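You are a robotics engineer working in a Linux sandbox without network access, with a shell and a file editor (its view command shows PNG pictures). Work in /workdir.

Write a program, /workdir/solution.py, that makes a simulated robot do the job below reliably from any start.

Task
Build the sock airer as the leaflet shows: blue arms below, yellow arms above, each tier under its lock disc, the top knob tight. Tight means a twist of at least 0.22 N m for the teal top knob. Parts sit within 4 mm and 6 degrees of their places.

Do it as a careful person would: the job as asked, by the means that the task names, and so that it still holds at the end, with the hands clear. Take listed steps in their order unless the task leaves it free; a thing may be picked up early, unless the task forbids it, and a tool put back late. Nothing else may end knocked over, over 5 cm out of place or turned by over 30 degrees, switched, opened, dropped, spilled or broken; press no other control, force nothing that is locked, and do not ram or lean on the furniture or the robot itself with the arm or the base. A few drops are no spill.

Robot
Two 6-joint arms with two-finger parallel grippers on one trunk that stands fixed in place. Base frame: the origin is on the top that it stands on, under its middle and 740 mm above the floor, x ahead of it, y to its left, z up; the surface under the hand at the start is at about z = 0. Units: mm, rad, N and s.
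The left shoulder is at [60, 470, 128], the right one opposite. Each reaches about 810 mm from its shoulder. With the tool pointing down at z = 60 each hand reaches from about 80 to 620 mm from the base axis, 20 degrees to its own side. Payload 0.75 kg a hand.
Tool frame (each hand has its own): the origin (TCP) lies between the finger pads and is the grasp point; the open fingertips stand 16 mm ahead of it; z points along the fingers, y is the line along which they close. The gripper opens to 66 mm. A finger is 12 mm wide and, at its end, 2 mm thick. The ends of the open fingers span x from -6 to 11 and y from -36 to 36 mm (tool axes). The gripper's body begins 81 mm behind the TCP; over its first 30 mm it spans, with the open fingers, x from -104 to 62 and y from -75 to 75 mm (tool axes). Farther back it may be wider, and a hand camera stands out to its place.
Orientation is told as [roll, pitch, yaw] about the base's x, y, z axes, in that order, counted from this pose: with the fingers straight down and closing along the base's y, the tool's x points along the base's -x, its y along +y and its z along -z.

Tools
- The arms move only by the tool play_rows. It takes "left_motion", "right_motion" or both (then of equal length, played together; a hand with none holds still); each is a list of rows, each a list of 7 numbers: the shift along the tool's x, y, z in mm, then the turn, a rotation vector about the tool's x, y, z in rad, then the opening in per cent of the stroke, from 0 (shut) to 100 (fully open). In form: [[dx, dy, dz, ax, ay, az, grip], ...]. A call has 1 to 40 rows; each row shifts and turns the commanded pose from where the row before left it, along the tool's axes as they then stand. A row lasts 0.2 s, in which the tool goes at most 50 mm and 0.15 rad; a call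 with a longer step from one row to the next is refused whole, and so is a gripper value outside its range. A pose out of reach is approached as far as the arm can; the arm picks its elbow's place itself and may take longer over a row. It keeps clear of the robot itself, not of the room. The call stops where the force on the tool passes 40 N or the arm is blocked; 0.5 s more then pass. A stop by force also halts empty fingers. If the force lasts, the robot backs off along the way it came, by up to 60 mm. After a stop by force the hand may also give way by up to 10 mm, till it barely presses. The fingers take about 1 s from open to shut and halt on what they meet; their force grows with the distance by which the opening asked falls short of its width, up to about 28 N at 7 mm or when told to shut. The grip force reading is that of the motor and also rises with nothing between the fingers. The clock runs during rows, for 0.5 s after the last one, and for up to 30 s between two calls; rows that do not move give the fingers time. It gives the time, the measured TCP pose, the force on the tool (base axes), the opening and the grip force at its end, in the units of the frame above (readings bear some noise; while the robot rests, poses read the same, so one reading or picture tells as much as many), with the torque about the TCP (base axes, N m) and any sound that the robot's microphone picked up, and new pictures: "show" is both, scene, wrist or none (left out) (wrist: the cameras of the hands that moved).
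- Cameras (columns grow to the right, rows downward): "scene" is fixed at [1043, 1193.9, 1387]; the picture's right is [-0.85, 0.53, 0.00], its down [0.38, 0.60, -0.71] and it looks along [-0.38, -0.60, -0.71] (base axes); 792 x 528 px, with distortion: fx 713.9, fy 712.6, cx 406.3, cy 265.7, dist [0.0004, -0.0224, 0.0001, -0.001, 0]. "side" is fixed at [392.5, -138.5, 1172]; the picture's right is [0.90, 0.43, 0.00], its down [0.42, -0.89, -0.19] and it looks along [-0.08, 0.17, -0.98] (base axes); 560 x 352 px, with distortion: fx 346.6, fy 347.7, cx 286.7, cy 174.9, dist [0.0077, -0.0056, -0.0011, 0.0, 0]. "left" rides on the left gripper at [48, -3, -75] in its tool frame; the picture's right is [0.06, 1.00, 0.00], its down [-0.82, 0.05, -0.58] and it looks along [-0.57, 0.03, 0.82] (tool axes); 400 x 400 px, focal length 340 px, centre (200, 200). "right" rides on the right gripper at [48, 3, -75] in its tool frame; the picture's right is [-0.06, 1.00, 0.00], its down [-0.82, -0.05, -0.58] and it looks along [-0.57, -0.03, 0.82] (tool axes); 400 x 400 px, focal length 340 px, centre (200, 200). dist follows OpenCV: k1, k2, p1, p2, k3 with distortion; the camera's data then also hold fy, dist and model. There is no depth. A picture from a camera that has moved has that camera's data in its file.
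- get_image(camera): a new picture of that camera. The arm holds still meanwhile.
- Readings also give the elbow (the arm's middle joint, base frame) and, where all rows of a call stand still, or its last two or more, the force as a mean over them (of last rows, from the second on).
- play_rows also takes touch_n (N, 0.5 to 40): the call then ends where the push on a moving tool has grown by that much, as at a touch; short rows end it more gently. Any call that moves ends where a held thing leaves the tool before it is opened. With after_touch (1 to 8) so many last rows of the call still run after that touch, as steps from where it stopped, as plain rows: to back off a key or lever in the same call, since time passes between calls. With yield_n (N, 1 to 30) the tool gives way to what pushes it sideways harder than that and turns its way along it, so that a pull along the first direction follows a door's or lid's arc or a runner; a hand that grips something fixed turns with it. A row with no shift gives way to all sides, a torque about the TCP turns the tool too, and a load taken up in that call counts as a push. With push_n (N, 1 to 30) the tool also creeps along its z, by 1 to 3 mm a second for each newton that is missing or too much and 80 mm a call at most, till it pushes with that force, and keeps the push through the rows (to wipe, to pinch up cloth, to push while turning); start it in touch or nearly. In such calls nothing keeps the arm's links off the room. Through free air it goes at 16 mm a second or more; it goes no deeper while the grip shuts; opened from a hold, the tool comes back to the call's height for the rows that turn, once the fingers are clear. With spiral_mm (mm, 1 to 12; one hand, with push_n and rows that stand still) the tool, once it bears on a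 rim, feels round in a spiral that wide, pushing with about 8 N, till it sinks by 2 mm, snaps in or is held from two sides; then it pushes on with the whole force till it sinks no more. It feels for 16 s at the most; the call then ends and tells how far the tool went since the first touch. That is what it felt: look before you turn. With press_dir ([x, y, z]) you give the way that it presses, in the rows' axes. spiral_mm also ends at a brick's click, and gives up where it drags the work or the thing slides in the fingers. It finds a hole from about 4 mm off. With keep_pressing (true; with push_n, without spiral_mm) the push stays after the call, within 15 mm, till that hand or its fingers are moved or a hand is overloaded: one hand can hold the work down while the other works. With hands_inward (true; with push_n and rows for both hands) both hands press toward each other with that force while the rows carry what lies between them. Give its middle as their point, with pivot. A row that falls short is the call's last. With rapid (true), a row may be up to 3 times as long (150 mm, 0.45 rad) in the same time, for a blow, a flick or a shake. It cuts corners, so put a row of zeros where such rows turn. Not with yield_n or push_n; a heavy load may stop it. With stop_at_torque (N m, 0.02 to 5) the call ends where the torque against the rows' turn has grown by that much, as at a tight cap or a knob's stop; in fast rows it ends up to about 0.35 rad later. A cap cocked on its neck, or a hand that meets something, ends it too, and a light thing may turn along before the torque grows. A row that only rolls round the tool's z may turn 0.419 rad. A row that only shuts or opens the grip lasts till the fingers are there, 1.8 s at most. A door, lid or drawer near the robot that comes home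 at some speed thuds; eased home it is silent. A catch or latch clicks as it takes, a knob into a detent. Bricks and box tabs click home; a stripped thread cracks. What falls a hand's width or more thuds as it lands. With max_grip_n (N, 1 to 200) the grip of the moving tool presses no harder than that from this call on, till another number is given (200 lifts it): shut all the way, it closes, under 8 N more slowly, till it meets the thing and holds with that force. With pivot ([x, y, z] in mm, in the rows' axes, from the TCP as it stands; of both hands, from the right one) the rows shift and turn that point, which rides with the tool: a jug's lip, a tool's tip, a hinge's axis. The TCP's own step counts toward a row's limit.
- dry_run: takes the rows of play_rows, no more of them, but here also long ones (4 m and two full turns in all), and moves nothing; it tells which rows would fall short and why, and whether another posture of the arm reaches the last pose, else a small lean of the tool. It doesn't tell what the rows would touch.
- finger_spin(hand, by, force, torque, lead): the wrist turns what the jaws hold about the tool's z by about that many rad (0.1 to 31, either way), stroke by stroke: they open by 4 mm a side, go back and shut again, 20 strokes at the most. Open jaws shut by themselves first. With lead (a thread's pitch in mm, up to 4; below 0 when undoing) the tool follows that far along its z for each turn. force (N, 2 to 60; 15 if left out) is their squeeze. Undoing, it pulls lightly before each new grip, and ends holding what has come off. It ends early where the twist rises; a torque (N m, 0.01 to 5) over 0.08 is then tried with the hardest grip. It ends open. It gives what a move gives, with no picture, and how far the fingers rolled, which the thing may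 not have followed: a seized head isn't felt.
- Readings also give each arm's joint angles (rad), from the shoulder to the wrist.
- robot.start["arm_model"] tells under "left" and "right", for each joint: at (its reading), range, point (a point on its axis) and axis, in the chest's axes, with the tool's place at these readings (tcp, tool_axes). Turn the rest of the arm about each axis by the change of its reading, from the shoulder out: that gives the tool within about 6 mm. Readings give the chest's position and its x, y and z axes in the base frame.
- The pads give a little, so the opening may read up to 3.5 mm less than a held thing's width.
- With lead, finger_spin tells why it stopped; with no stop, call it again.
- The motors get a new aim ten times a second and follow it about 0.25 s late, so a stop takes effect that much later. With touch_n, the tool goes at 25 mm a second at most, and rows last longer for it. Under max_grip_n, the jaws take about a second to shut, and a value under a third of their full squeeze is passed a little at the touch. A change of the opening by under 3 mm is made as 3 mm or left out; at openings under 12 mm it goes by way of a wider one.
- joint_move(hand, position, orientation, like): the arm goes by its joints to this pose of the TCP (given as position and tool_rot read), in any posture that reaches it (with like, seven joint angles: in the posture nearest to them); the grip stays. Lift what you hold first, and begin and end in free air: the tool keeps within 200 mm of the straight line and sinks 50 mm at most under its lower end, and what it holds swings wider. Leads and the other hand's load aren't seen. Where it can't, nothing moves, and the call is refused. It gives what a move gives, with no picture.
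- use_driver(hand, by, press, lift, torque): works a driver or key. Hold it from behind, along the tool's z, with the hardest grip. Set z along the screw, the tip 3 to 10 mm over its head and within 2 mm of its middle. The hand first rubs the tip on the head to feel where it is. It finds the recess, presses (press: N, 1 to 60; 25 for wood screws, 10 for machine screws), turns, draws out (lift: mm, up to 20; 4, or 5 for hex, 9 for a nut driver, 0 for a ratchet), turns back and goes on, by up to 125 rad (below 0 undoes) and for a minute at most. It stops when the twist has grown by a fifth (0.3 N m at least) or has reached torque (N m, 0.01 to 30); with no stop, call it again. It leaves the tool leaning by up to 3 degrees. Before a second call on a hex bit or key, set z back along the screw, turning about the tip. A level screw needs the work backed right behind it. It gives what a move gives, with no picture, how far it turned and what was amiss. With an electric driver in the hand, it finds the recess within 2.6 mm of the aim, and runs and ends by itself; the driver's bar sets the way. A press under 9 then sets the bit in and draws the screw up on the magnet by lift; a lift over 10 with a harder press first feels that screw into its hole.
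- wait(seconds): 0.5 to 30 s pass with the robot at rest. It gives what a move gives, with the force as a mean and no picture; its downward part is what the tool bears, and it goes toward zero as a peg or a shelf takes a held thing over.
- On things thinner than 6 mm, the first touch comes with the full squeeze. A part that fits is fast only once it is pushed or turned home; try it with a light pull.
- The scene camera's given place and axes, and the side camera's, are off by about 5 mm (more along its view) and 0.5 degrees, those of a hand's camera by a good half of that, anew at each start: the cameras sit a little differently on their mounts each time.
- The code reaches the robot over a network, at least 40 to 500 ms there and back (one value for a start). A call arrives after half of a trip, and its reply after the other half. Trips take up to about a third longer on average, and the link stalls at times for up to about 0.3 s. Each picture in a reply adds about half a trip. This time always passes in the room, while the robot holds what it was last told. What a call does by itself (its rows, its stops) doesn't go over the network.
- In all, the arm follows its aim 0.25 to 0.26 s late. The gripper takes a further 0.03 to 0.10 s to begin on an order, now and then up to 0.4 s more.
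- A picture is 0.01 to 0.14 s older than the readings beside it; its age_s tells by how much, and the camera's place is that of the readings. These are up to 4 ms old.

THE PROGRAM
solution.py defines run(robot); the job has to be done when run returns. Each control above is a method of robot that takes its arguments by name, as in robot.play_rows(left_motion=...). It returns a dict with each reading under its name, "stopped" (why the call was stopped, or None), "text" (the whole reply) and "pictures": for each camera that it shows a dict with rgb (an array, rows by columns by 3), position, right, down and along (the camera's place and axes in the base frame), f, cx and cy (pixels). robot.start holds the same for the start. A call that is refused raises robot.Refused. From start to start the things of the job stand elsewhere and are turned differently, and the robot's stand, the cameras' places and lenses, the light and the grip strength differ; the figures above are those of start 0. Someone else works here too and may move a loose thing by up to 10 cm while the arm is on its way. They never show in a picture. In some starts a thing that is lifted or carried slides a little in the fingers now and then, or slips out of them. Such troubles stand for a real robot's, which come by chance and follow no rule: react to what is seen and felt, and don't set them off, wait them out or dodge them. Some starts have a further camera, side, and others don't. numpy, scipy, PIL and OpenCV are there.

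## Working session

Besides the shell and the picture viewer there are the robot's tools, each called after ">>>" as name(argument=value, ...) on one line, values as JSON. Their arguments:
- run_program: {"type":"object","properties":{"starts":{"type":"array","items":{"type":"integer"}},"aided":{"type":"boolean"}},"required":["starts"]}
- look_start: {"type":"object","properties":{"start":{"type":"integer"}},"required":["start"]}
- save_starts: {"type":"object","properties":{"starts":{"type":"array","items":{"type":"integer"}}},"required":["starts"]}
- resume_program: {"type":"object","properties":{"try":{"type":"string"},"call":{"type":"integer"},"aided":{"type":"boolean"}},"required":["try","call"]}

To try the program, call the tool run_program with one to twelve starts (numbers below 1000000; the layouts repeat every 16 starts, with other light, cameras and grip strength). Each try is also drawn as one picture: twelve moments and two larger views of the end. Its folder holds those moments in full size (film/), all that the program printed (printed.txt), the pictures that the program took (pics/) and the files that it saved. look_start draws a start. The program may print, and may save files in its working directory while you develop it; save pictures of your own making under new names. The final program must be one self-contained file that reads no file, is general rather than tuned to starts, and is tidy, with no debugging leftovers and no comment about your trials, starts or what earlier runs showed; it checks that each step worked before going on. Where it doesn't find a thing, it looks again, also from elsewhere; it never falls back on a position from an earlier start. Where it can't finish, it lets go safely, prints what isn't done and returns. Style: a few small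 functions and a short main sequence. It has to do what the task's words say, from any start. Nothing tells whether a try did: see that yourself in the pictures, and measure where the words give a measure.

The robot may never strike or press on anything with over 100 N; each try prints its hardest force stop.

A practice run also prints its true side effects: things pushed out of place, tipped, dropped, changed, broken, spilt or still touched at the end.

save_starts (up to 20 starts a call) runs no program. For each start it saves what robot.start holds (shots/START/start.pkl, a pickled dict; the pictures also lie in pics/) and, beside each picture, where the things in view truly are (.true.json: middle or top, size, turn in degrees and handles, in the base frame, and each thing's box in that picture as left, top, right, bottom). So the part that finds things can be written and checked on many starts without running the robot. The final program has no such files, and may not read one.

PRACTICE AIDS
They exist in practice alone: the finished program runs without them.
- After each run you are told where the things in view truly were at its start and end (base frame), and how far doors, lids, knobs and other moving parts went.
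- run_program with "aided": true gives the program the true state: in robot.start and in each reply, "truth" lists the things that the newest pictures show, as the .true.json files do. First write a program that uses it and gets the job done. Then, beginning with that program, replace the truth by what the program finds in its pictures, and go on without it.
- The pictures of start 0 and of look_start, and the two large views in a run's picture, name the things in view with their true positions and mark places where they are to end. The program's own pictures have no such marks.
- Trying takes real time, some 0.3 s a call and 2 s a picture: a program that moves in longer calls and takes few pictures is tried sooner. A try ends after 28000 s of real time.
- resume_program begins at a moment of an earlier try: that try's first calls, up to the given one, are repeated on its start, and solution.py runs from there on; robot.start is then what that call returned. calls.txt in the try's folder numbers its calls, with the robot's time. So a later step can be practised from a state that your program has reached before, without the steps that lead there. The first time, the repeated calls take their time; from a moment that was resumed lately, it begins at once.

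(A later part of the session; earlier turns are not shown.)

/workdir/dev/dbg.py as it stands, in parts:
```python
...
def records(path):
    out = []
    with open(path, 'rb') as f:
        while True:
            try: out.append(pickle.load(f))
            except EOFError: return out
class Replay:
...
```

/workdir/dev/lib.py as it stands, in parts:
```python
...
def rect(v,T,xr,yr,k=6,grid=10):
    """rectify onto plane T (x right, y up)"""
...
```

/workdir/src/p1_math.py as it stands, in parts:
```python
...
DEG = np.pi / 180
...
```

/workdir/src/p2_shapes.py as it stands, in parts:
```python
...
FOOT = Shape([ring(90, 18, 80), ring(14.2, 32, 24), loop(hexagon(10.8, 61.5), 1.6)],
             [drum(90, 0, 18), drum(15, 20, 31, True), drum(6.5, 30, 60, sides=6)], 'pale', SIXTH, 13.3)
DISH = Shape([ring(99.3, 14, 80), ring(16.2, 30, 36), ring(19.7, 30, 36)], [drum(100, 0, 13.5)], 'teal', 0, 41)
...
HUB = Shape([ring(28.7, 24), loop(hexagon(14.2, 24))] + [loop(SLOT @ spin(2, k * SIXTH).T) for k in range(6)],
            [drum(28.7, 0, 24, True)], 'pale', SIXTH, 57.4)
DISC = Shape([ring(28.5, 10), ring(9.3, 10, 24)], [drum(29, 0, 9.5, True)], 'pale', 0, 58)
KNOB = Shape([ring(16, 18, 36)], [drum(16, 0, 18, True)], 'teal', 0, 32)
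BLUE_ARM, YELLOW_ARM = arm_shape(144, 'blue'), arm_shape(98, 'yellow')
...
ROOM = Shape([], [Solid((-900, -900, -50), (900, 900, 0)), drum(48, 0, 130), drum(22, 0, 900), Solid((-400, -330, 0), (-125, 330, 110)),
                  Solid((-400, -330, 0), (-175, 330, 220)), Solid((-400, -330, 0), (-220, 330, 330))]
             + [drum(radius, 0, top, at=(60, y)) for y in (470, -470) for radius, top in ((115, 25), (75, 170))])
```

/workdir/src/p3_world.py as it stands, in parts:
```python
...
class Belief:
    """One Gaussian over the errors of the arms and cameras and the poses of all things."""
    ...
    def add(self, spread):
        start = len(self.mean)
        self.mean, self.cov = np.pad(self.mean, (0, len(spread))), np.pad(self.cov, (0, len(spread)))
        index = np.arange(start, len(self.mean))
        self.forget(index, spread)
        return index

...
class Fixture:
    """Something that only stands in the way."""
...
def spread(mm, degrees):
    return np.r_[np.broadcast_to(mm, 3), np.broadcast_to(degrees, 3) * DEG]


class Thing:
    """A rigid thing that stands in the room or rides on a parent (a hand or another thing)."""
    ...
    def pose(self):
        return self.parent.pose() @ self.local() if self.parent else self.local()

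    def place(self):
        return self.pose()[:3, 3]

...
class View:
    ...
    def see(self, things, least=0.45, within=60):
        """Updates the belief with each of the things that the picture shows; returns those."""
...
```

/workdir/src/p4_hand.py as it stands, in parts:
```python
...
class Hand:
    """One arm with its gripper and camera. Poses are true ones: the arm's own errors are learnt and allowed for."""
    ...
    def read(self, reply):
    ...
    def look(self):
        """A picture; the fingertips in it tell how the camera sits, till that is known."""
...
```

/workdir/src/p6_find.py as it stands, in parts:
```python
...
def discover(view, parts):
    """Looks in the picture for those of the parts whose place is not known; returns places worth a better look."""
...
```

```bash
cd /workdir && cat src/p6_find.py dev/dbg.py dev/ex7.py dev/build.sh dev/lib.py tmp/m1.py dev/ns.sh dev/mont.py dev/crop.py
```

```text
# ---------------------------------------------------------------- finding the parts

TABLE = np.array([[-110, -600], [540, 620]])
SWEEP = [(200, 0, 0, 10), (390, 70, 70, 10), (340, 330, -60, 0), (270, 500, 140, 20), (190, 260, 0, 15), (10, 220, 100, 0)]
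CELL = 2.0


def likeness(image, colour):
    """How well each pixel has this colour, from 0 to 1."""
    def rise(value, low, high):
        return np.clip((value - low) / (high - low), 0, 1)

    r, g, b = np.moveaxis(image + 1, -1, 0)
    hue = (g - b) / np.maximum(r - b, 12)
    hue = hue - np.median(np.r_[hue[(r > 1.25 * b) & (hue < 0.62) & (r > 60)], 0.45])
    return {'pale': rise(b / r, 0.74, 0.86) * rise(b / r, 1.45, 1.3) * rise(g, 50, 70),
            'teal': rise(g / r, 1.1, 1.3) * rise(b / g, 1.18, 1.08),
            'blue': rise(b / r, 1.15, 1.35) * rise(b / g, 1.05, 1.15),
            'yellow': rise(hue, 0.14, 0.28) * rise((g - b) / r, 0.15, 0.25) * rise(r / g, 0.9, 1),
            'wood': rise(hue, 0.04, 0.1) * rise(b / r, 0.8, 0.72)}[colour].astype(np.float32)


def scan(view, shape, rest):
    """Poses, like rest but for place and yaw, where the picture has the shape's colour and size, and whether it shows it all."""
    solid, eye = shape.solids[0], view.camera.pose()
    middle = apply(rest, solid.middle)
    floor = np.stack(np.meshgrid(*[np.arange(*span, CELL) for span in TABLE.T], [middle[2] + solid.half[2] / 2], indexing='ij'), -1)[:, :, 0]
    pixels = view.project(floor, eye)
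    shown = clear_of(view.mask, pixels).astype(np.float32)
    colour = view.sample(pixels, likeness(view.image, shape.colour)) * shown
    steps = np.arange(-(count := int((norm(solid.half[:2]) + solid.radius + 14) / CELL)), count + 1) * CELL
    patch = np.stack(np.meshgrid(steps, steps, [0], indexing='ij'), -1)[:, :, 0]
    scores, whole, yaws = [], [], [0.0] if solid.radius else np.arange(0, np.pi, 4 * DEG)
    for yaw in yaws:
        out = Solid(-solid.half - 99 * Z, solid.half + 99 * Z, solid.radius).distance(patch @ spin(2, yaw))
        core, band = ((a / a.sum()).astype(np.float32) for a in (out < 0, (out > 2) & (out < 12)))
        inner, outer, inner_shown, outer_shown = (cv2.filter2D(a, -1, k, borderType=0) for a in (colour, shown) for k in (core, band))
        scores.append((inner - outer * inner_shown / (outer_shown + 0.01)) / np.sqrt(inner_shown.clip(0.3)))
        whole.append(outer_shown > (0.7 if solid.radius else 0.985))
    best, found = np.max(scores, 0), []
    peaks = np.argwhere((best > 0.4) & (best == cv2.dilate(best, np.ones((13, 13)))))
    for i, j in sorted(peaks, key=lambda peak: -best[tuple(peak)])[:8]:
        k = np.argmax([score[i, j] for score in scores])
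        found.append((pose(floor[i, j] * [1, 1, 0], yaws[k] * Z) @ pose(-middle * [1, 1, 0]) @ rest, whole[k][i, j]))
    return found


def vacant(belief, shape, T):
    """Whether the middle of a shape at this pose is clear of all that is known."""
    middle = apply(T, shape.solids[0].middle)
    column = middle + np.outer([-20, 0, 20], Z) * (middle[2] > 25)
    return all(other.shape.distance(apply(inv(other.pose()), column)).min() > (-1 if other.shape is ROOM else 14)
               for other in belief.things + belief.fixtures[:1])


def discover(view, parts):
    """Looks in the picture for those of the parts whose place is not known; returns places worth a better look."""
    belief, leads = view.belief, []
    for shape in dict.fromkeys(part.shape for part in parts):
        missing = [part for part in parts if part.shape is shape and part not in belief.things]
        for T, whole in scan(view, shape, pose(50 * Z * (shape.period > np.pi))) if missing else ():
            if missing and vacant(belief, shape, T):
                missing[0].put(T, spread([40, 40, 0.3], [0.3, 0.3, {0: 0, SIXTH: 20}.get(shape.period, 3)]))
                if whole and view.see(missing[:1], 0.62, 12):
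                    belief.things.append(missing.pop(0))
                else:
                    leads.append((shape, T))
    return leads

# ---- development hooks
import pickle, os, time, zlib
np.set_printoptions(precision=2, suppress=True, linewidth=200)
DBG = {'n': 0, 'dir': '.', 'robot': None}
def note(*a):
    with open(os.path.join(DBG['dir'], 'notes.txt'), 'a') as f: print('[%d]' % (DBG['robot'].n if DBG['robot'] else 0), *a, file=f)
class Recorder:
    def __init__(s, robot):
        s.r = robot; s.start = robot.start; s.Refused = robot.Refused; s.n = 0; s.truth = robot.start.get('truth'); DBG['robot'] = s
        s.dump(('start', {}, robot.start))
    def dump(s, item):
        if isinstance(s.r, Replay): return
        with open('rec.pkl', 'ab') as f: pickle.dump(item, f)
    def __getattr__(s, name):
        if name.startswith('__'): raise AttributeError(name)
        def call(**kw):
            try: r = getattr(s.r, name)(**kw)
            except s.Refused as e:
                s.dump((name, kw, 'REFUSED ' + str(e))); note('REFUSED', name, e); raise
            s.n += 1; s.dump((name, kw, r)); s.truth = r.get('truth', s.truth)
            extra = [l for l in r['text'].split('\n') if not l.startswith(('time_s', 'left_', 'right_', 'chest', 'taken', 'stops so far')) and 'joints allow' not in l]
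            if extra: note('   >>', extra)
            return r
        return call
def records(path):
    out = []
    with open(path, 'rb') as f:
        while True:
            try: out.append(pickle.load(f))
            except EOFError: return out
class Replay:
    class Refused(Exception): pass
    def __init__(s, path): s.L = records(path); s.start = s.L[0][2]; s.i = 0
    def __getattr__(s, name):
        if name.startswith('__'): raise AttributeError(name)
        def call(**kw):
            s.i += 1
            if s.i >= len(s.L) or s.L[s.i][0] != name: raise SystemExit('replay ends at %d: %s' % (s.i, name))
            r = s.L[s.i][2]
            if isinstance(r, str): raise s.Refused(r)
            return r
        return call
def overlay(v, things, k=2):
    im = cv2.resize(v.rgb[..., ::-1], None, fx=k, fy=k, interpolation=cv2.INTER_CUBIC)
    for b, c in things:
        for u in v.outline(b)[1]: cv2.circle(im, tuple(np.round(((u + 0.5) * k - 0.5) * 16).astype(int)), 13, c, -1, cv2.LINE_AA, 4)
    return im
_see = View.see
def see(v, things, *a, **k):
    things = list(things); before = [inv(v.camera.pose()) @ t.pose() for t in things]
    seen = _see(v, things, *a, **k)
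    note('see', v.camera.name, *['%s%s(%.2f,%d,%.1fmm,%.1fd)' % ('' if t in seen else '!', t.name, *getattr(t, 'score', (0, 0)), gap(b, inv(v.camera.pose()) @ t.pose())[0], gap(b, inv(v.camera.pose()) @ t.pose())[1] / DEG) for t, b in zip(things, before) if getattr(t, 'score', (0, 0))[1] > 0])
    v.shown = getattr(v, 'shown', {}); v.shown.update({t: (0, 0, 255) if t in seen else (255, 0, 255) for t in things})
    v.tag = getattr(v, 'tag', DBG['robot'].n if DBG['robot'] else 0)
    cv2.imwrite(os.path.join(DBG['dir'], 'v%04d_%s.jpg' % (v.tag, v.camera.name)), overlay(v, v.shown.items()), [1, 85])
    return seen
View.see = see
def show(h, tag='', T=None):
    P = h.pose(); e = ''
    if T is not None: e = 'err %s %s' % (P[:3, 3] - T[:3, 3], turn_of(P @ inv(T)) / DEG)
    note(tag, h.side, 't', h.reply['time_s'], P[:3, 3], e, 'F', h.force, 'T', h.torque, 'w', h.width)
def truth(name=None):
    return [t for t in DBG['robot'].truth or [] if name is None or name in t['name']]
def tshow(name):
    note('   truth', [(t['name'][:9], t['centre'], t['yaw'], t['tilt']) for t in truth(name)])
def down(yaw, tilt=0.):
    return pose(turn=yaw * Z)[:3, :3] @ pose(turn=-tilt * Y)[:3, :3] @ DOWN
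SWEEP=[(200,0,0,10),(390,70,70,10),(380,330,-60,0),(270,500,140,20),(170,270,0,0),(10,220,100,0),(20,220,-20,25)]
def run(robot):
    robot=Recorder(robot); B=Belief(); L,R=(Hand(robot,B,s) for s in ('left','right')); L.other,R.other=R,L
    B.fixtures=[Fixture(ROOM),Fixture(Shape([],[Solid((-150,-650,0),(600,650,205))]))]
    for h in (L,R): h.jump(moved(h.pose(),[0,0,270-h.pose()[2,3]]))
    for h in (L,R): park(h)
    for h,s in ((L,1),(R,-1)):
        for x,y,turn,slant in SWEEP:
            p=np.array([x,s*y,0.]); d=p-h.links.shoulder; t=time.time()
            try: look_at(h,p,380,slant*DEG,np.arctan2(d[1],d[0])+s*turn*DEG)
            except Trouble as e: note(e,p)
            show(h,'sweep'); note(h.motors,time.time()-t)
#!/bin/bash
# build.sh extra files...
cd /workdir; cat src/p*.py > solution.py
for f in "$@"; do cat dev/$f >> solution.py; done
python3 -m py_compile solution.py
import glob,sys,pickle,os
for f in sorted(glob.glob('/workdir/src/p*.py'))+['/workdir/dev/dbg.py']: exec(compile(open(f).read(),f,'exec'))
DBG['dir']='/workdir/tmp'
def rect(v,T,xr,yr,k=6,grid=10):
    """rectify onto plane T (x right, y up)"""
    xs=np.arange(xr[0],xr[1],1/k); ys=np.arange(yr[1],yr[0],-1/k)
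    P=np.stack([*np.meshgrid(xs,ys),np.zeros((len(ys),len(xs)))],-1)
    u=v.project(apply(T,P),v.camera.pose()).astype(np.float32)
    im=cv2.remap(v.rgb[...,::-1].copy(),u[...,0],u[...,1],cv2.INTER_CUBIC)
    for x in range(int(np.ceil(xr[0]/grid))*grid,int(xr[1]),grid):
        c=int(round((x-xr[0])*k)); im[::4,c]=(0,255,255); cv2.putText(im,str(x),(c+1,10),0,0.35,(0,255,255),1)
    for y in range(int(np.ceil(yr[0]/grid))*grid,int(yr[1]),grid):
        c=min(int(round((yr[1]-y)*k)),len(im)-1); im[c,::4]=(0,255,255); cv2.putText(im,str(y),(1,c-2),0,0.35,(0,255,255),1)
    return im
def load_views_old(run):
    L=records(f'{run}/rec.pkl'); rp=Replay(f'{run}/rec.pkl')
    B=Belief(); H={s:Hand(rp,B,s) for s in ('left','right')}
    m,c=pickle.load(open(f'{run}/belief.pkl','rb')); n=len(B.mean); B.mean=m[:n]
    names=sorted(os.path.basename(f)[:-4] for f in glob.glob(f'{run}/pics/*.png'))[4:]
    views={}
    for i,(name,kw,r) in enumerate(L[1:]):
        if isinstance(r,str): continue
        if name!='get_image':
            for h in H.values(): h.motors=None; h.read(r)
        else:
            s=kw['camera']; cam=Thing.__new__(Thing); P=H[s].camera.pose(); cam.pose=(lambda P:lambda:P)(P); cam.belief=B; cam.name=s
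            v=View(r['pictures'][s],cam); v.hands={k:h.pose() for k,h in H.items()}; v.truth=r.get('truth'); v.width=H[s].width
            views[int(names[len(views)][:3])]=v
    return views
def side_plane(v,c):
    d=np.r_[(np.array(c)-v.camera.pose()[:3,3])[:2],0]; d=unit(d); x=np.cross(d,Z)
    return axes_pose(c,x,Z,-d)
def ring_scan(views,centres,rr,zz,k=8):
    out=[]
    for v,c in zip(views,centres):
        gx,gy=(cv2.Sobel(v.image,-1,*d) for d in ((1,0),(0,1))); m=finger_mask(v.rgb)
        S=np.zeros((len(zz),len(rr))); eye=v.camera.pose()
        for i,z in enumerate(zz):
            E=np.stack([ring(r,z,90) for r in rr]); P=E[...,:3]+c
            u=v.project(P,eye); a=unit(v.project(P+0.1*E[...,3:],eye)-u)
            g=norm(v.sample(u,gx)*a[...,1:]-v.sample(u,gy)*a[...,:1],axis=2)
            ok=((u>2)&(u<397)).all(-1)&(v.sample(u,m.astype(np.float32))<.1)
            S[i]=(np.sqrt(g)*ok).sum(1)/(ok.sum(1)+5)
        out.append(S)
    return out
def peaks(S,rr,zz,n=8):
    from scipy.ndimage import maximum_filter
    idx=np.argwhere(S==maximum_filter(S,7)); idx=sorted(idx,key=lambda p:-S[tuple(p)])[:n]
    return [(round(rr[j],2),round(zz[i],2),round(S[i,j],1)) for i,j in idx]
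exec(open('/workdir/dev/lib.py').read())
run=sys.argv[1]; L=records(f'{run}/rec.pkl'); rp=Replay(f'{run}/rec.pkl')
B=Belief(); H={s:Hand(rp,B,s) for s in ('left','right')}; B.fixtures=[Fixture(ROOM)]
parts=[Thing(B,n,s,np.eye(4),spread(0,0)) for n,s,k in (('foot',FOOT,1),('dish',DISH,1),('hub',HUB,2),('disc',DISC,2),('knob',KNOB,1),('blue',BLUE_ARM,6),('yellow',YELLOW_ARM,6),('holder',HOLDER,1)) for _ in range(k)]
open('tmp/notes.txt','w'); ims=[]
for i,(name,kw,r) in enumerate(L[1:]):
    if isinstance(r,str): continue
    if name!='get_image':
        for h in H.values():
            if h.side+'_motion' in kw or kw.get('hand')==h.side: h.read(r)
    else:
        h=H[kw['camera']]; t=time.time(); h.robot=type('R',(),{'get_image':lambda s,camera:r})(); note('---',i); v=h.look()
        v.see([p for p in parts if p in B.things]); ld=discover(v,parts); note('leads',len(ld))
        im=overlay(v,[(p,(0,0,255)) for p in B.things],1); im[v.mask]//=2; im[v.mask,2]+=40; ims.append(im)
for p in B.things:
    c=apply(p.pose(),p.shape.solids[0].middle); tr=min(rp.start['truth'],key=lambda t:norm(c[:2]-t['centre'][:2]))
    print(p.name,c,round(yaw_of(p.pose())/DEG,1),'|',c[:2]-tr['centre'][:2] if norm(c[:2]-tr['centre'][:2])<30 else '',tr['yaw'])
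cv2.imwrite('tmp/a.png',cv2.resize(np.vstack([np.hstack(ims[:7]),np.hstack(ims[7:14])]),None,fx=.56,fy=.56,interpolation=cv2.INTER_AREA))
cut -d' ' -f2- $1 | tr '\n' ' ' | sed 's/see left//g; s/see right//g; s/---/\n/g; s/,[0-9.]*mm,[0-9.]*d//g' | tr -s ' '
import sys,cv2,numpy as np,os
def mont(files,out,cols=3,scale=1.0):
    ims=[cv2.imread(f) for f in files]
    ims=[cv2.resize(i,None,fx=scale,fy=scale,interpolation=cv2.INTER_CUBIC if scale>=1 else cv2.INTER_AREA) for i in ims]
    for i,f in zip(ims,files): cv2.putText(i,os.path.basename(f)[:-4],(3,12),0,0.45,(0,255,255),1)
    h=max(i.shape[0] for i in ims); w=max(i.shape[1] for i in ims)
    rows=-(-len(ims)//cols); M=np.zeros((rows*h,min(cols,len(ims))*w,3),np.uint8)
    for k,i in enumerate(ims): M[k//cols*h:k//cols*h+i.shape[0],k%cols*w:k%cols*w+i.shape[1]]=i
    cv2.imwrite(out,M)
if __name__=='__main__': mont(sys.argv[3:],'/workdir/tmp/a.png',int(sys.argv[1]),float(sys.argv[2]))
import sys,cv2,numpy as np
# usage: size cols file:cx,cy,half ...
S=int(sys.argv[1]); cols=int(sys.argv[2]); ims=[]
for a in sys.argv[3:]:
    f,b=a.split(':'); cx,cy,h=map(int,b.split(','))
    im=cv2.imread(f); k=S/(2*h)
    M=np.array([[k,0,-(cx-h)*k+(k-1)/2],[0,k,-(cy-h)*k+(k-1)/2]])
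    ims.append(cv2.warpAffine(im,M,(S,S),flags=cv2.INTER_CUBIC))
while len(ims)%cols: ims.append(np.zeros_like(ims[0]))
cv2.imwrite('/workdir/tmp/a.png',np.vstack([np.hstack(ims[i:i+cols]) for i in range(0,len(ims),cols)]))
```

View /workdir/start0/pics/000_scene.png

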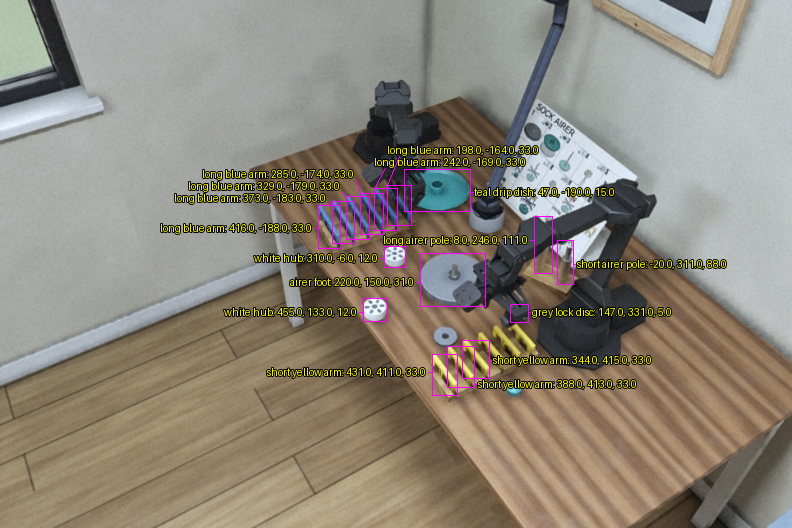

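```bash
cd /workdir && ls runs/009_start0 runs/009_start0/pics && python3 tmp/m1.py runs/009_start0 && cat shots/0/pics/000_scene.true.json | head -c 3000
```

```text
runs/009_start0:
calls.txt
film
film.png
notes.txt
pics
printed.txt
rec.pkl
solution.py

runs/009_start0/pics:
000_left.json
000_left.png
000_right.json
000_right.png
000_scene.json
000_scene.png
000_side.json
000_side.png
008_left.json
008_left.png
012_left.json
012_left.png
016_left.json
016_left.png
019_left.json
019_left.png
022_left.json
022_left.png
026_left.json
026_left.png
030_left.json
030_left.png
035_right.json
035_right.png
039_right.json
039_right.png
043_right.json
043_right.png
046_right.json
046_right.png
049_right.json
049_right.png
053_right.json
053_right.png
057_right.json
057_right.png
foot [222.05 143.19   8.93] -15.6 | [ 2.05 -6.81] 90.0
hub [312.31 -12.77  12.21] -4.6 | [ 2.31 -6.77] 55.0
hub [454.25 127.02  12.25] -24.2 | [-0.75 -5.98] -144.0
disc [352.55 291.26   4.5 ] 0.0 |  88.0
knob [309.03 508.73   9.1 ] 0.0 |  88.0
yellow [347.62 406.11  55.11] 87.5 | [ 3.62 -8.89] 88.0
yellow [303.9  408.12  54.88] 87.5 |  88.0
yellow [391.73 404.45  55.11] 87.3 | [ 3.73 -8.55] 88.0
yellow [436.01 402.42  54.87] 87.3 | [ 5.01 -8.58] 88.0
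disc [150.28 325.32   4.79] 0.0 | [ 3.28 -5.68] -111.0
yellow [215.71 412.6   55.22] 87.5 |  -111.0
holder [ 228.93 -160.28    7.89] 83.7 | [-13.07   8.72] 84.0
blue [ 419.8  -196.42   54.99] 83.6 | [ 3.8  -8.42] 84.0
dish [  49.61 -194.87    6.77] 0.0 | [ 2.61 -4.87] -97.0
{"time_s": 0.0, "things": [{"name": "airer foot", "centre": [220.0, 150.0, 31.0], "size": [180.0, 180.0, 62.0], "yaw": 90.0, "tilt": 0, "foot_top_z": [0.0, 62.0], "box": [420, 253, 485, 306]}, {"name": "teal drip dish", "centre": [47.0, -190.0, 15.0], "size": [200.0, 200.0, 30.0], "yaw": -97.0, "tilt": 0, "foot_top_z": [0.0, 30.0], "box": [404, 169, 470, 211]}, {"name": "long airer pole", "centre": [8.0, 246.0, 111.0], "size": [26.0, 26.0, 189.0], "yaw": 113.0, "tilt": 0, "foot_top_z": [16.0, 205.0], "box": [534, 216, 552, 273]}, {"name": "white hub", "centre": [310.0, -6.0, 12.0], "size": [57.0, 57.0, 24.0], "yaw": 55.0, "tilt": 0, "foot_top_z": [0.0, 24.0], "box": [384, 246, 405, 267]}, {"name": "long blue arm", "centre": [416.0, -188.0, 33.0], "size": [144.0, 10.0, 54.0], "yaw": 84.0, "tilt": 0, "foot_top_z": [6.0, 60.0], "box": [318, 205, 340, 248]}, {"name": "long blue arm", "centre": [373.0, -183.0, 33.0], "size": [144.0, 10.0, 54.0], "yaw": 84.0, "tilt": 0, "foot_top_z": [6.0, 60.0], "box": [332, 201, 354, 243]}, {"name": "long blue arm", "centre": [329.0, -179.0, 33.0], "size": [144.0, 10.0, 54.0], "yaw": 84.0, "tilt": 0, "foot_top_z": [6.0, 60.0], "box": [346, 196, 369, 239]}, {"name": "long blue arm", "centre": [285.0, -174.0, 33.0], "size": [144.0, 10.0, 54.0], "yaw": 84.0, "tilt": 0, "foot_top_z": [6.0, 60.0], "box": [360, 193, 383, 234]}, {"name": "long blue arm", "centre": [242.0, -169.0, 33.0], "size": [144.0, 10.0, 54.0], "yaw": 84.0, "tilt": 0, "foot_top_z": [6.0, 60.0], "box": [374,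 188, 397, 230]}, {"name": "long blue arm", "centre": [198.0, -164.0, 33.0], "size": [144.0, 10.0, 54.0], "yaw": 84.0, "tilt": 0, "foot_top_z": [6.0, 60.0], "box": [387, 185, 411, 225]}, {"name": "grey lock disc", "centre": [147.0, 331.0, 5.0], "size": [58.0, 58.0, 10.0], "yaw": -111.0, "tilt": 0, "foot_top_z": [0.0, 10.0], "box": [510, 304, 528, 322]}, {"name": "short airer pole", "centre": [-20.0, 311.0, 88.0], "size": [26.0, 26.0, 143.0], "yaw": 113.0, "tilt": 0, "foot_top_z": [16.0, 159.0], "box": [557, 240, 573, 284]}, {"name": "white hub", "centre": [455.0, 133.0, 12.0], "size": [57.0, 57.0, 24.0], "yaw": -144.0, "tilt": 0, "foot_top_z": [0.0, 24.0], "box": [363, 298, 387, 321]}, {"name": "short yellow arm", "centre": [431.0, 411.0, 33.0], "size": [98.0, 10.0, 54.0], "yaw": 88.0, "tilt": 0, "foot_top_z": [6.0, 60.0], "box": [432, 354, 457, 395]}, {"name": "short yellow arm", "centre": [388.0, 413.0, 33.0], "size": [98.0, 10.0, 54.0], "yaw": 88.0, "tilt": 0, "foot_top_z": [6.0, 60.0], "box": [447, 346, 474, 387]}, {"name": "short yellow arm", "centre": [344.0, 415.0, 33.0], "size": [98.0, 10.0, 54.0], "yaw": 88.0, "tilt": 0, "foot_top_z": [6.0, 60.0], "box": [462, 340, 489, 378]}]}
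```

View /workdir/tmp/a.png

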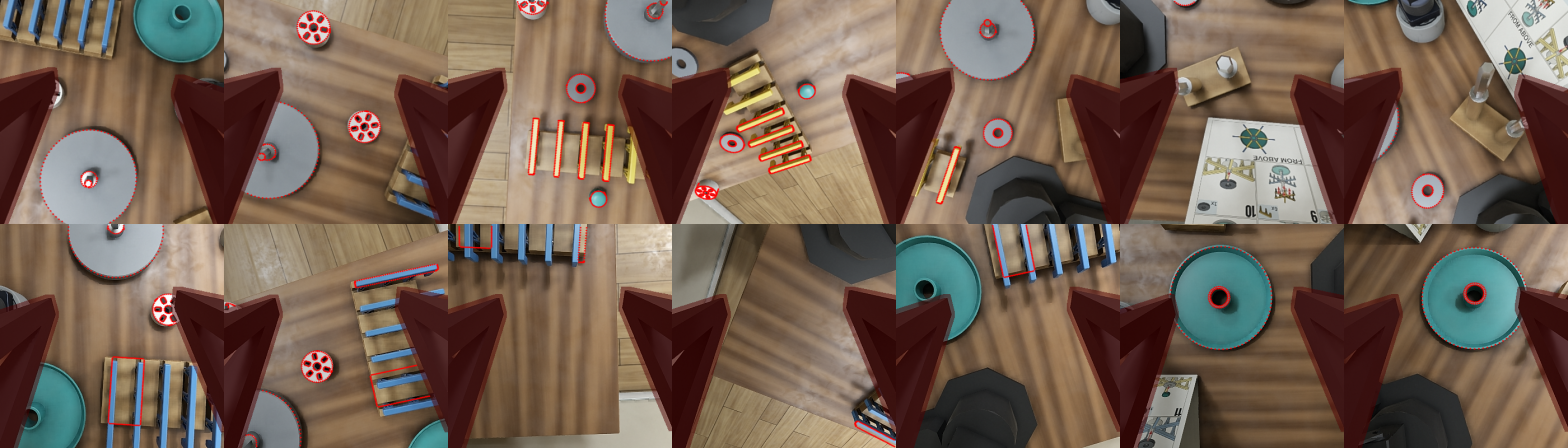

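```bash
cd /workdir && python3 - <<'E'
import json,glob
import numpy as np
for s in range(16):
    th={}
    for f in glob.glob(f'shots/{s}/pics/*.true.json'):
        for t in json.load(open(f))['things']: th[(t['name'],tuple(t['centre']))]=t
    def g(n): return [(tuple(int(v) for v in t['centre'][:2]),int(t['yaw'])) for t in th.values() if n in t['name']]
    b=g('blue'); y=g('yellow')
    print(s,'foot',g('foot'),'dish',g('dish')[0][0],'LP',g('long airer'),'SP',[a[0] for a in g('short airer')],'hub',[a[0] for a in g('hub')],'disc',[a[0] for a in g('disc')],'blue',max(b),min(b)[0],'yel',max(y),len(y), g('knob'))
E
```

```text
0 foot [((220, 150), 90)] dish (47, -190) LP [((8, 246), 113)] SP [(-20, 311)] hub [(310, -6), (455, 133)] disc [(147, 331)] blue ((416, -188), 84) (198, -164) yel ((431, 411), 88) 3 []
1 foot [((179, 46), 78)] dish (19, -203) LP [((6, 212), 58)] SP [(43, 272)] hub [(396, 1), (385, 109)] disc [(157, 233)] blue ((416, -313), 82) (198, -283) yel ((446, 337), 92) 3 []
2 foot [((176, 24), 177)] dish (81, -254) LP [((79, 231), 106)] SP [(59, 298)] hub [(452, -123), (490, 13)] disc [(264, -171)] blue ((467, -346), 82) (249, -317) yel ((437, 361), 117) 3 []
3 foot [((222, 1), 180)] dish (-1, -184) LP [((-16, 110), 75)] SP [(2, 178)] hub [(375, -45), (378, 150)] disc [(365, 53)] blue ((380, -209), 112) (176, -291) yel ((318, 358), 107) 3 []
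4 foot [((252, -30), -97)] dish (-34, -266) LP [((-25, 230), 56)] SP [(15, 288)] hub [(427, -36), (419, 151)] disc [(248, 134)] blue ((438, -234), 108) (229, -302) yel ((373, 397), 108) 3 []
5 foot [((233, 62), 92)] dish (38, -234) LP [((75, 166), 118)] SP [(42, 228)] hub [(410, -62), (221, -91)] disc [(388, 123)] blue ((450, -263), 88) (230, -254) yel ((439, 336), 81) 3 []
6 foot [((247, 58), -81)] dish (-19, -225) LP [((14, 248), 114)] SP [(-14, 312)] hub [(339, -107), (160, 247)] disc [(414, 10)] blue ((374, -287), 80) (157, -250) yel ((403, 366), 96) 3 []
7 foot [((220, 50), 90)] dish (49, -245) LP [((107, 235), 100)] SP [(95, 304)] hub [(436, -52), (354, -100)] disc [(388, 81)] blue ((439, -248), 88) (219, -241) yel ((410, 329), 66) 3 []
8 foot [((197, 31), 87)] dish (26, -220) LP [((13, 143), 89)] SP [(14, 213)] hub [(411, -113), (400, 112)] disc [(408, -7)] blue ((406, -269), 88) (186, -261) yel ((405, 320), 87) 3 []
9 foot [((185, 2), 96)] dish (19, -232) LP [((-82, 112), 79)] SP [(-69, 181)] hub [(276, -175), (360, -55)] disc [(340, 35)] blue ((395, -323), 93) (175, -333) yel ((347, 299), 92) 3 []
10 foot [((186, 79), 95)] dish (50, -187) LP [((0, 231), 116)] SP [(-30, 294)] hub [(392, -124), (432, 159)] disc [(258, -130)] blue ((432, -288), 82) (213, -258) yel ((374, 374), 106) 3 []
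11 foot [((229, 24), 93)] dish (46, -206) LP [((40, 185), 74)] SP [(60, 252)] hub [(411, 187), (419, 50)] disc [(401, -54)] blue ((423, -241), 102) (207, -286) yel ((404, 310), 92) 3 []
12 foot [((198, -8), 77)] dish (23, -256) LP [((106, 208), 112)] SP [(80, 272)] hub [(353, -86), (401, 102)] disc [(282, 149)] blue ((427, -307), 86) (208, -292) yel ((417, 259), 86) 3 []
13 foot [((216, 84), 89)] dish (56, -196) LP [((3, 232), 103)] SP [(-13, 301)] hub [(334, -153), (387, -13)] disc [(229, -67)] blue ((445, -285), 92) (225, -293) yel ((388, 234), 86) 3 []
14 foot [((220, -50), 90)] dish (34, -264) LP [((41, 182), 113)] SP [(13, 246)] hub [(367, -127), (453, 6)] disc [(241, 100)] blue ((435, -268), 102) (220, -312) yel ((348, 198), 59) 3 []
15 foot [((184, 75), 93)] dish (62, -250) LP [((-2, 226), 97)] SP [(-10, 295)] hub [(309, -110), (356, 82)] disc [(409, 196)] blue ((453, -289), 90) (233, -291) yel ((453, 358), 87) 3 []
```

```bash
cd /workdir && cat > tmp/m2.py <<'E'
exec(open('/workdir/dev/lib.py').read())
out=[]
for run in ('runs/009_start0','runs/009_start9'):
    L=records(f'{run}/rec.pkl'); rp=Replay(f'{run}/rec.pkl')
    B=Belief(); H={s:Hand(rp,B,s) for s in ('left','right')}; B.fixtures=[Fixture(ROOM)]
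    parts=[Thing(B,n,s,np.eye(4),spread(0,0)) for n,s,k in (('foot',FOOT,1),('dish',DISH,1),('hub',HUB,2),('disc',DISC,2),('knob',KNOB,1),('blue',BLUE_ARM,6),('yellow',YELLOW_ARM,6)) for _ in range(k)]
    tr={t['name']:t for t in rp.start['truth']}; a,b=tr['long airer pole'],tr['short airer pole']
    for i,(name,kw,r) in enumerate(L[1:]):
        if isinstance(r,str): continue
        if name!='get_image':
            for h in H.values():
                if h.side+'_motion' in kw or kw.get('hand')==h.side: h.read(r)
        else:
            h=H[kw['camera']]; h.robot=type('R',(),{'get_image':lambda s,camera:r})(); v=h.look()
            v.see([p for p in parts if p in B.things]); ld=discover(v,parts)
            if h.side=='left' and i>22:
                off=(parts[0].place()-tr['airer foot']['centre'])*[1,1,0]
                T=pose((np.add(a['centre'],b['centre'])/2)*[1,1,0]+16*Z+off,a['yaw']*DEG*Z)
                out.append(rect(v,T,(-85,85),(-50,50),4))
cv2.imwrite('tmp/a.png',np.vstack([np.hstack(out[:2]),np.hstack(out[2:4])]))
E
python3 tmp/m2.py
```

```text
Traceback (most recent call last):
  File "/workdir/tmp/m2.py", line 20, in <module>
    cv2.imwrite('tmp/a.png',np.vstack([np.hstack(out[:2]),np.hstack(out[2:4])]))
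                                       ~~~~~~~~~^^^^^^^^^
ValueError: need at least one array to concatenate
```

View /workdir/tmp/a.png

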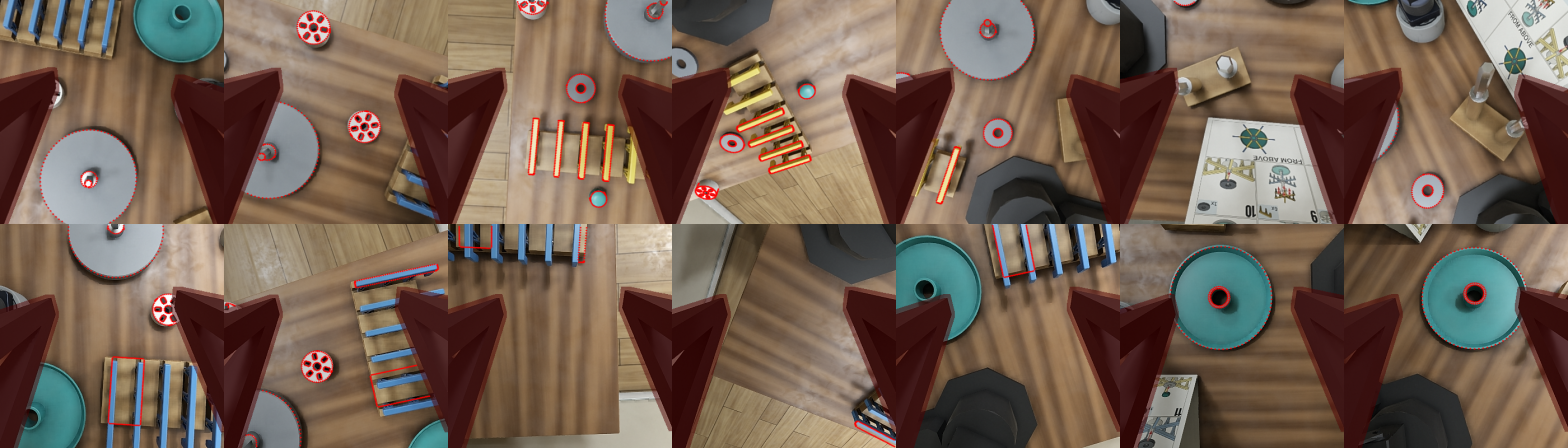

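```bash
cd /workdir && ls runs/009_start9/pics | grep png | tr '\n' ' '; sed -i 's/if h.side==.left. and i>22:/if h.side=="left" and i>(22 if run[-1]=="0" else 17):/; s/^cv2.imwrite.*/print(len(out)); out+=[out[0]*0]*3; cv2.imwrite("tmp\/a.png",np.vstack([np.hstack(out[:2]),np.hstack(out[2:4])]))/' tmp/m2.py; python3 tmp/m2.py
```

```text
000_left.png 000_right.png 000_scene.png 000_side.png 008_left.png 012_left.png 016_left.png 019_left.png 022_left.png 026_left.png 030_left.png 035_right.png 039_right.png 043_right.png 046_right.png 049_right.png 053_right.png 057_right.png 2
```

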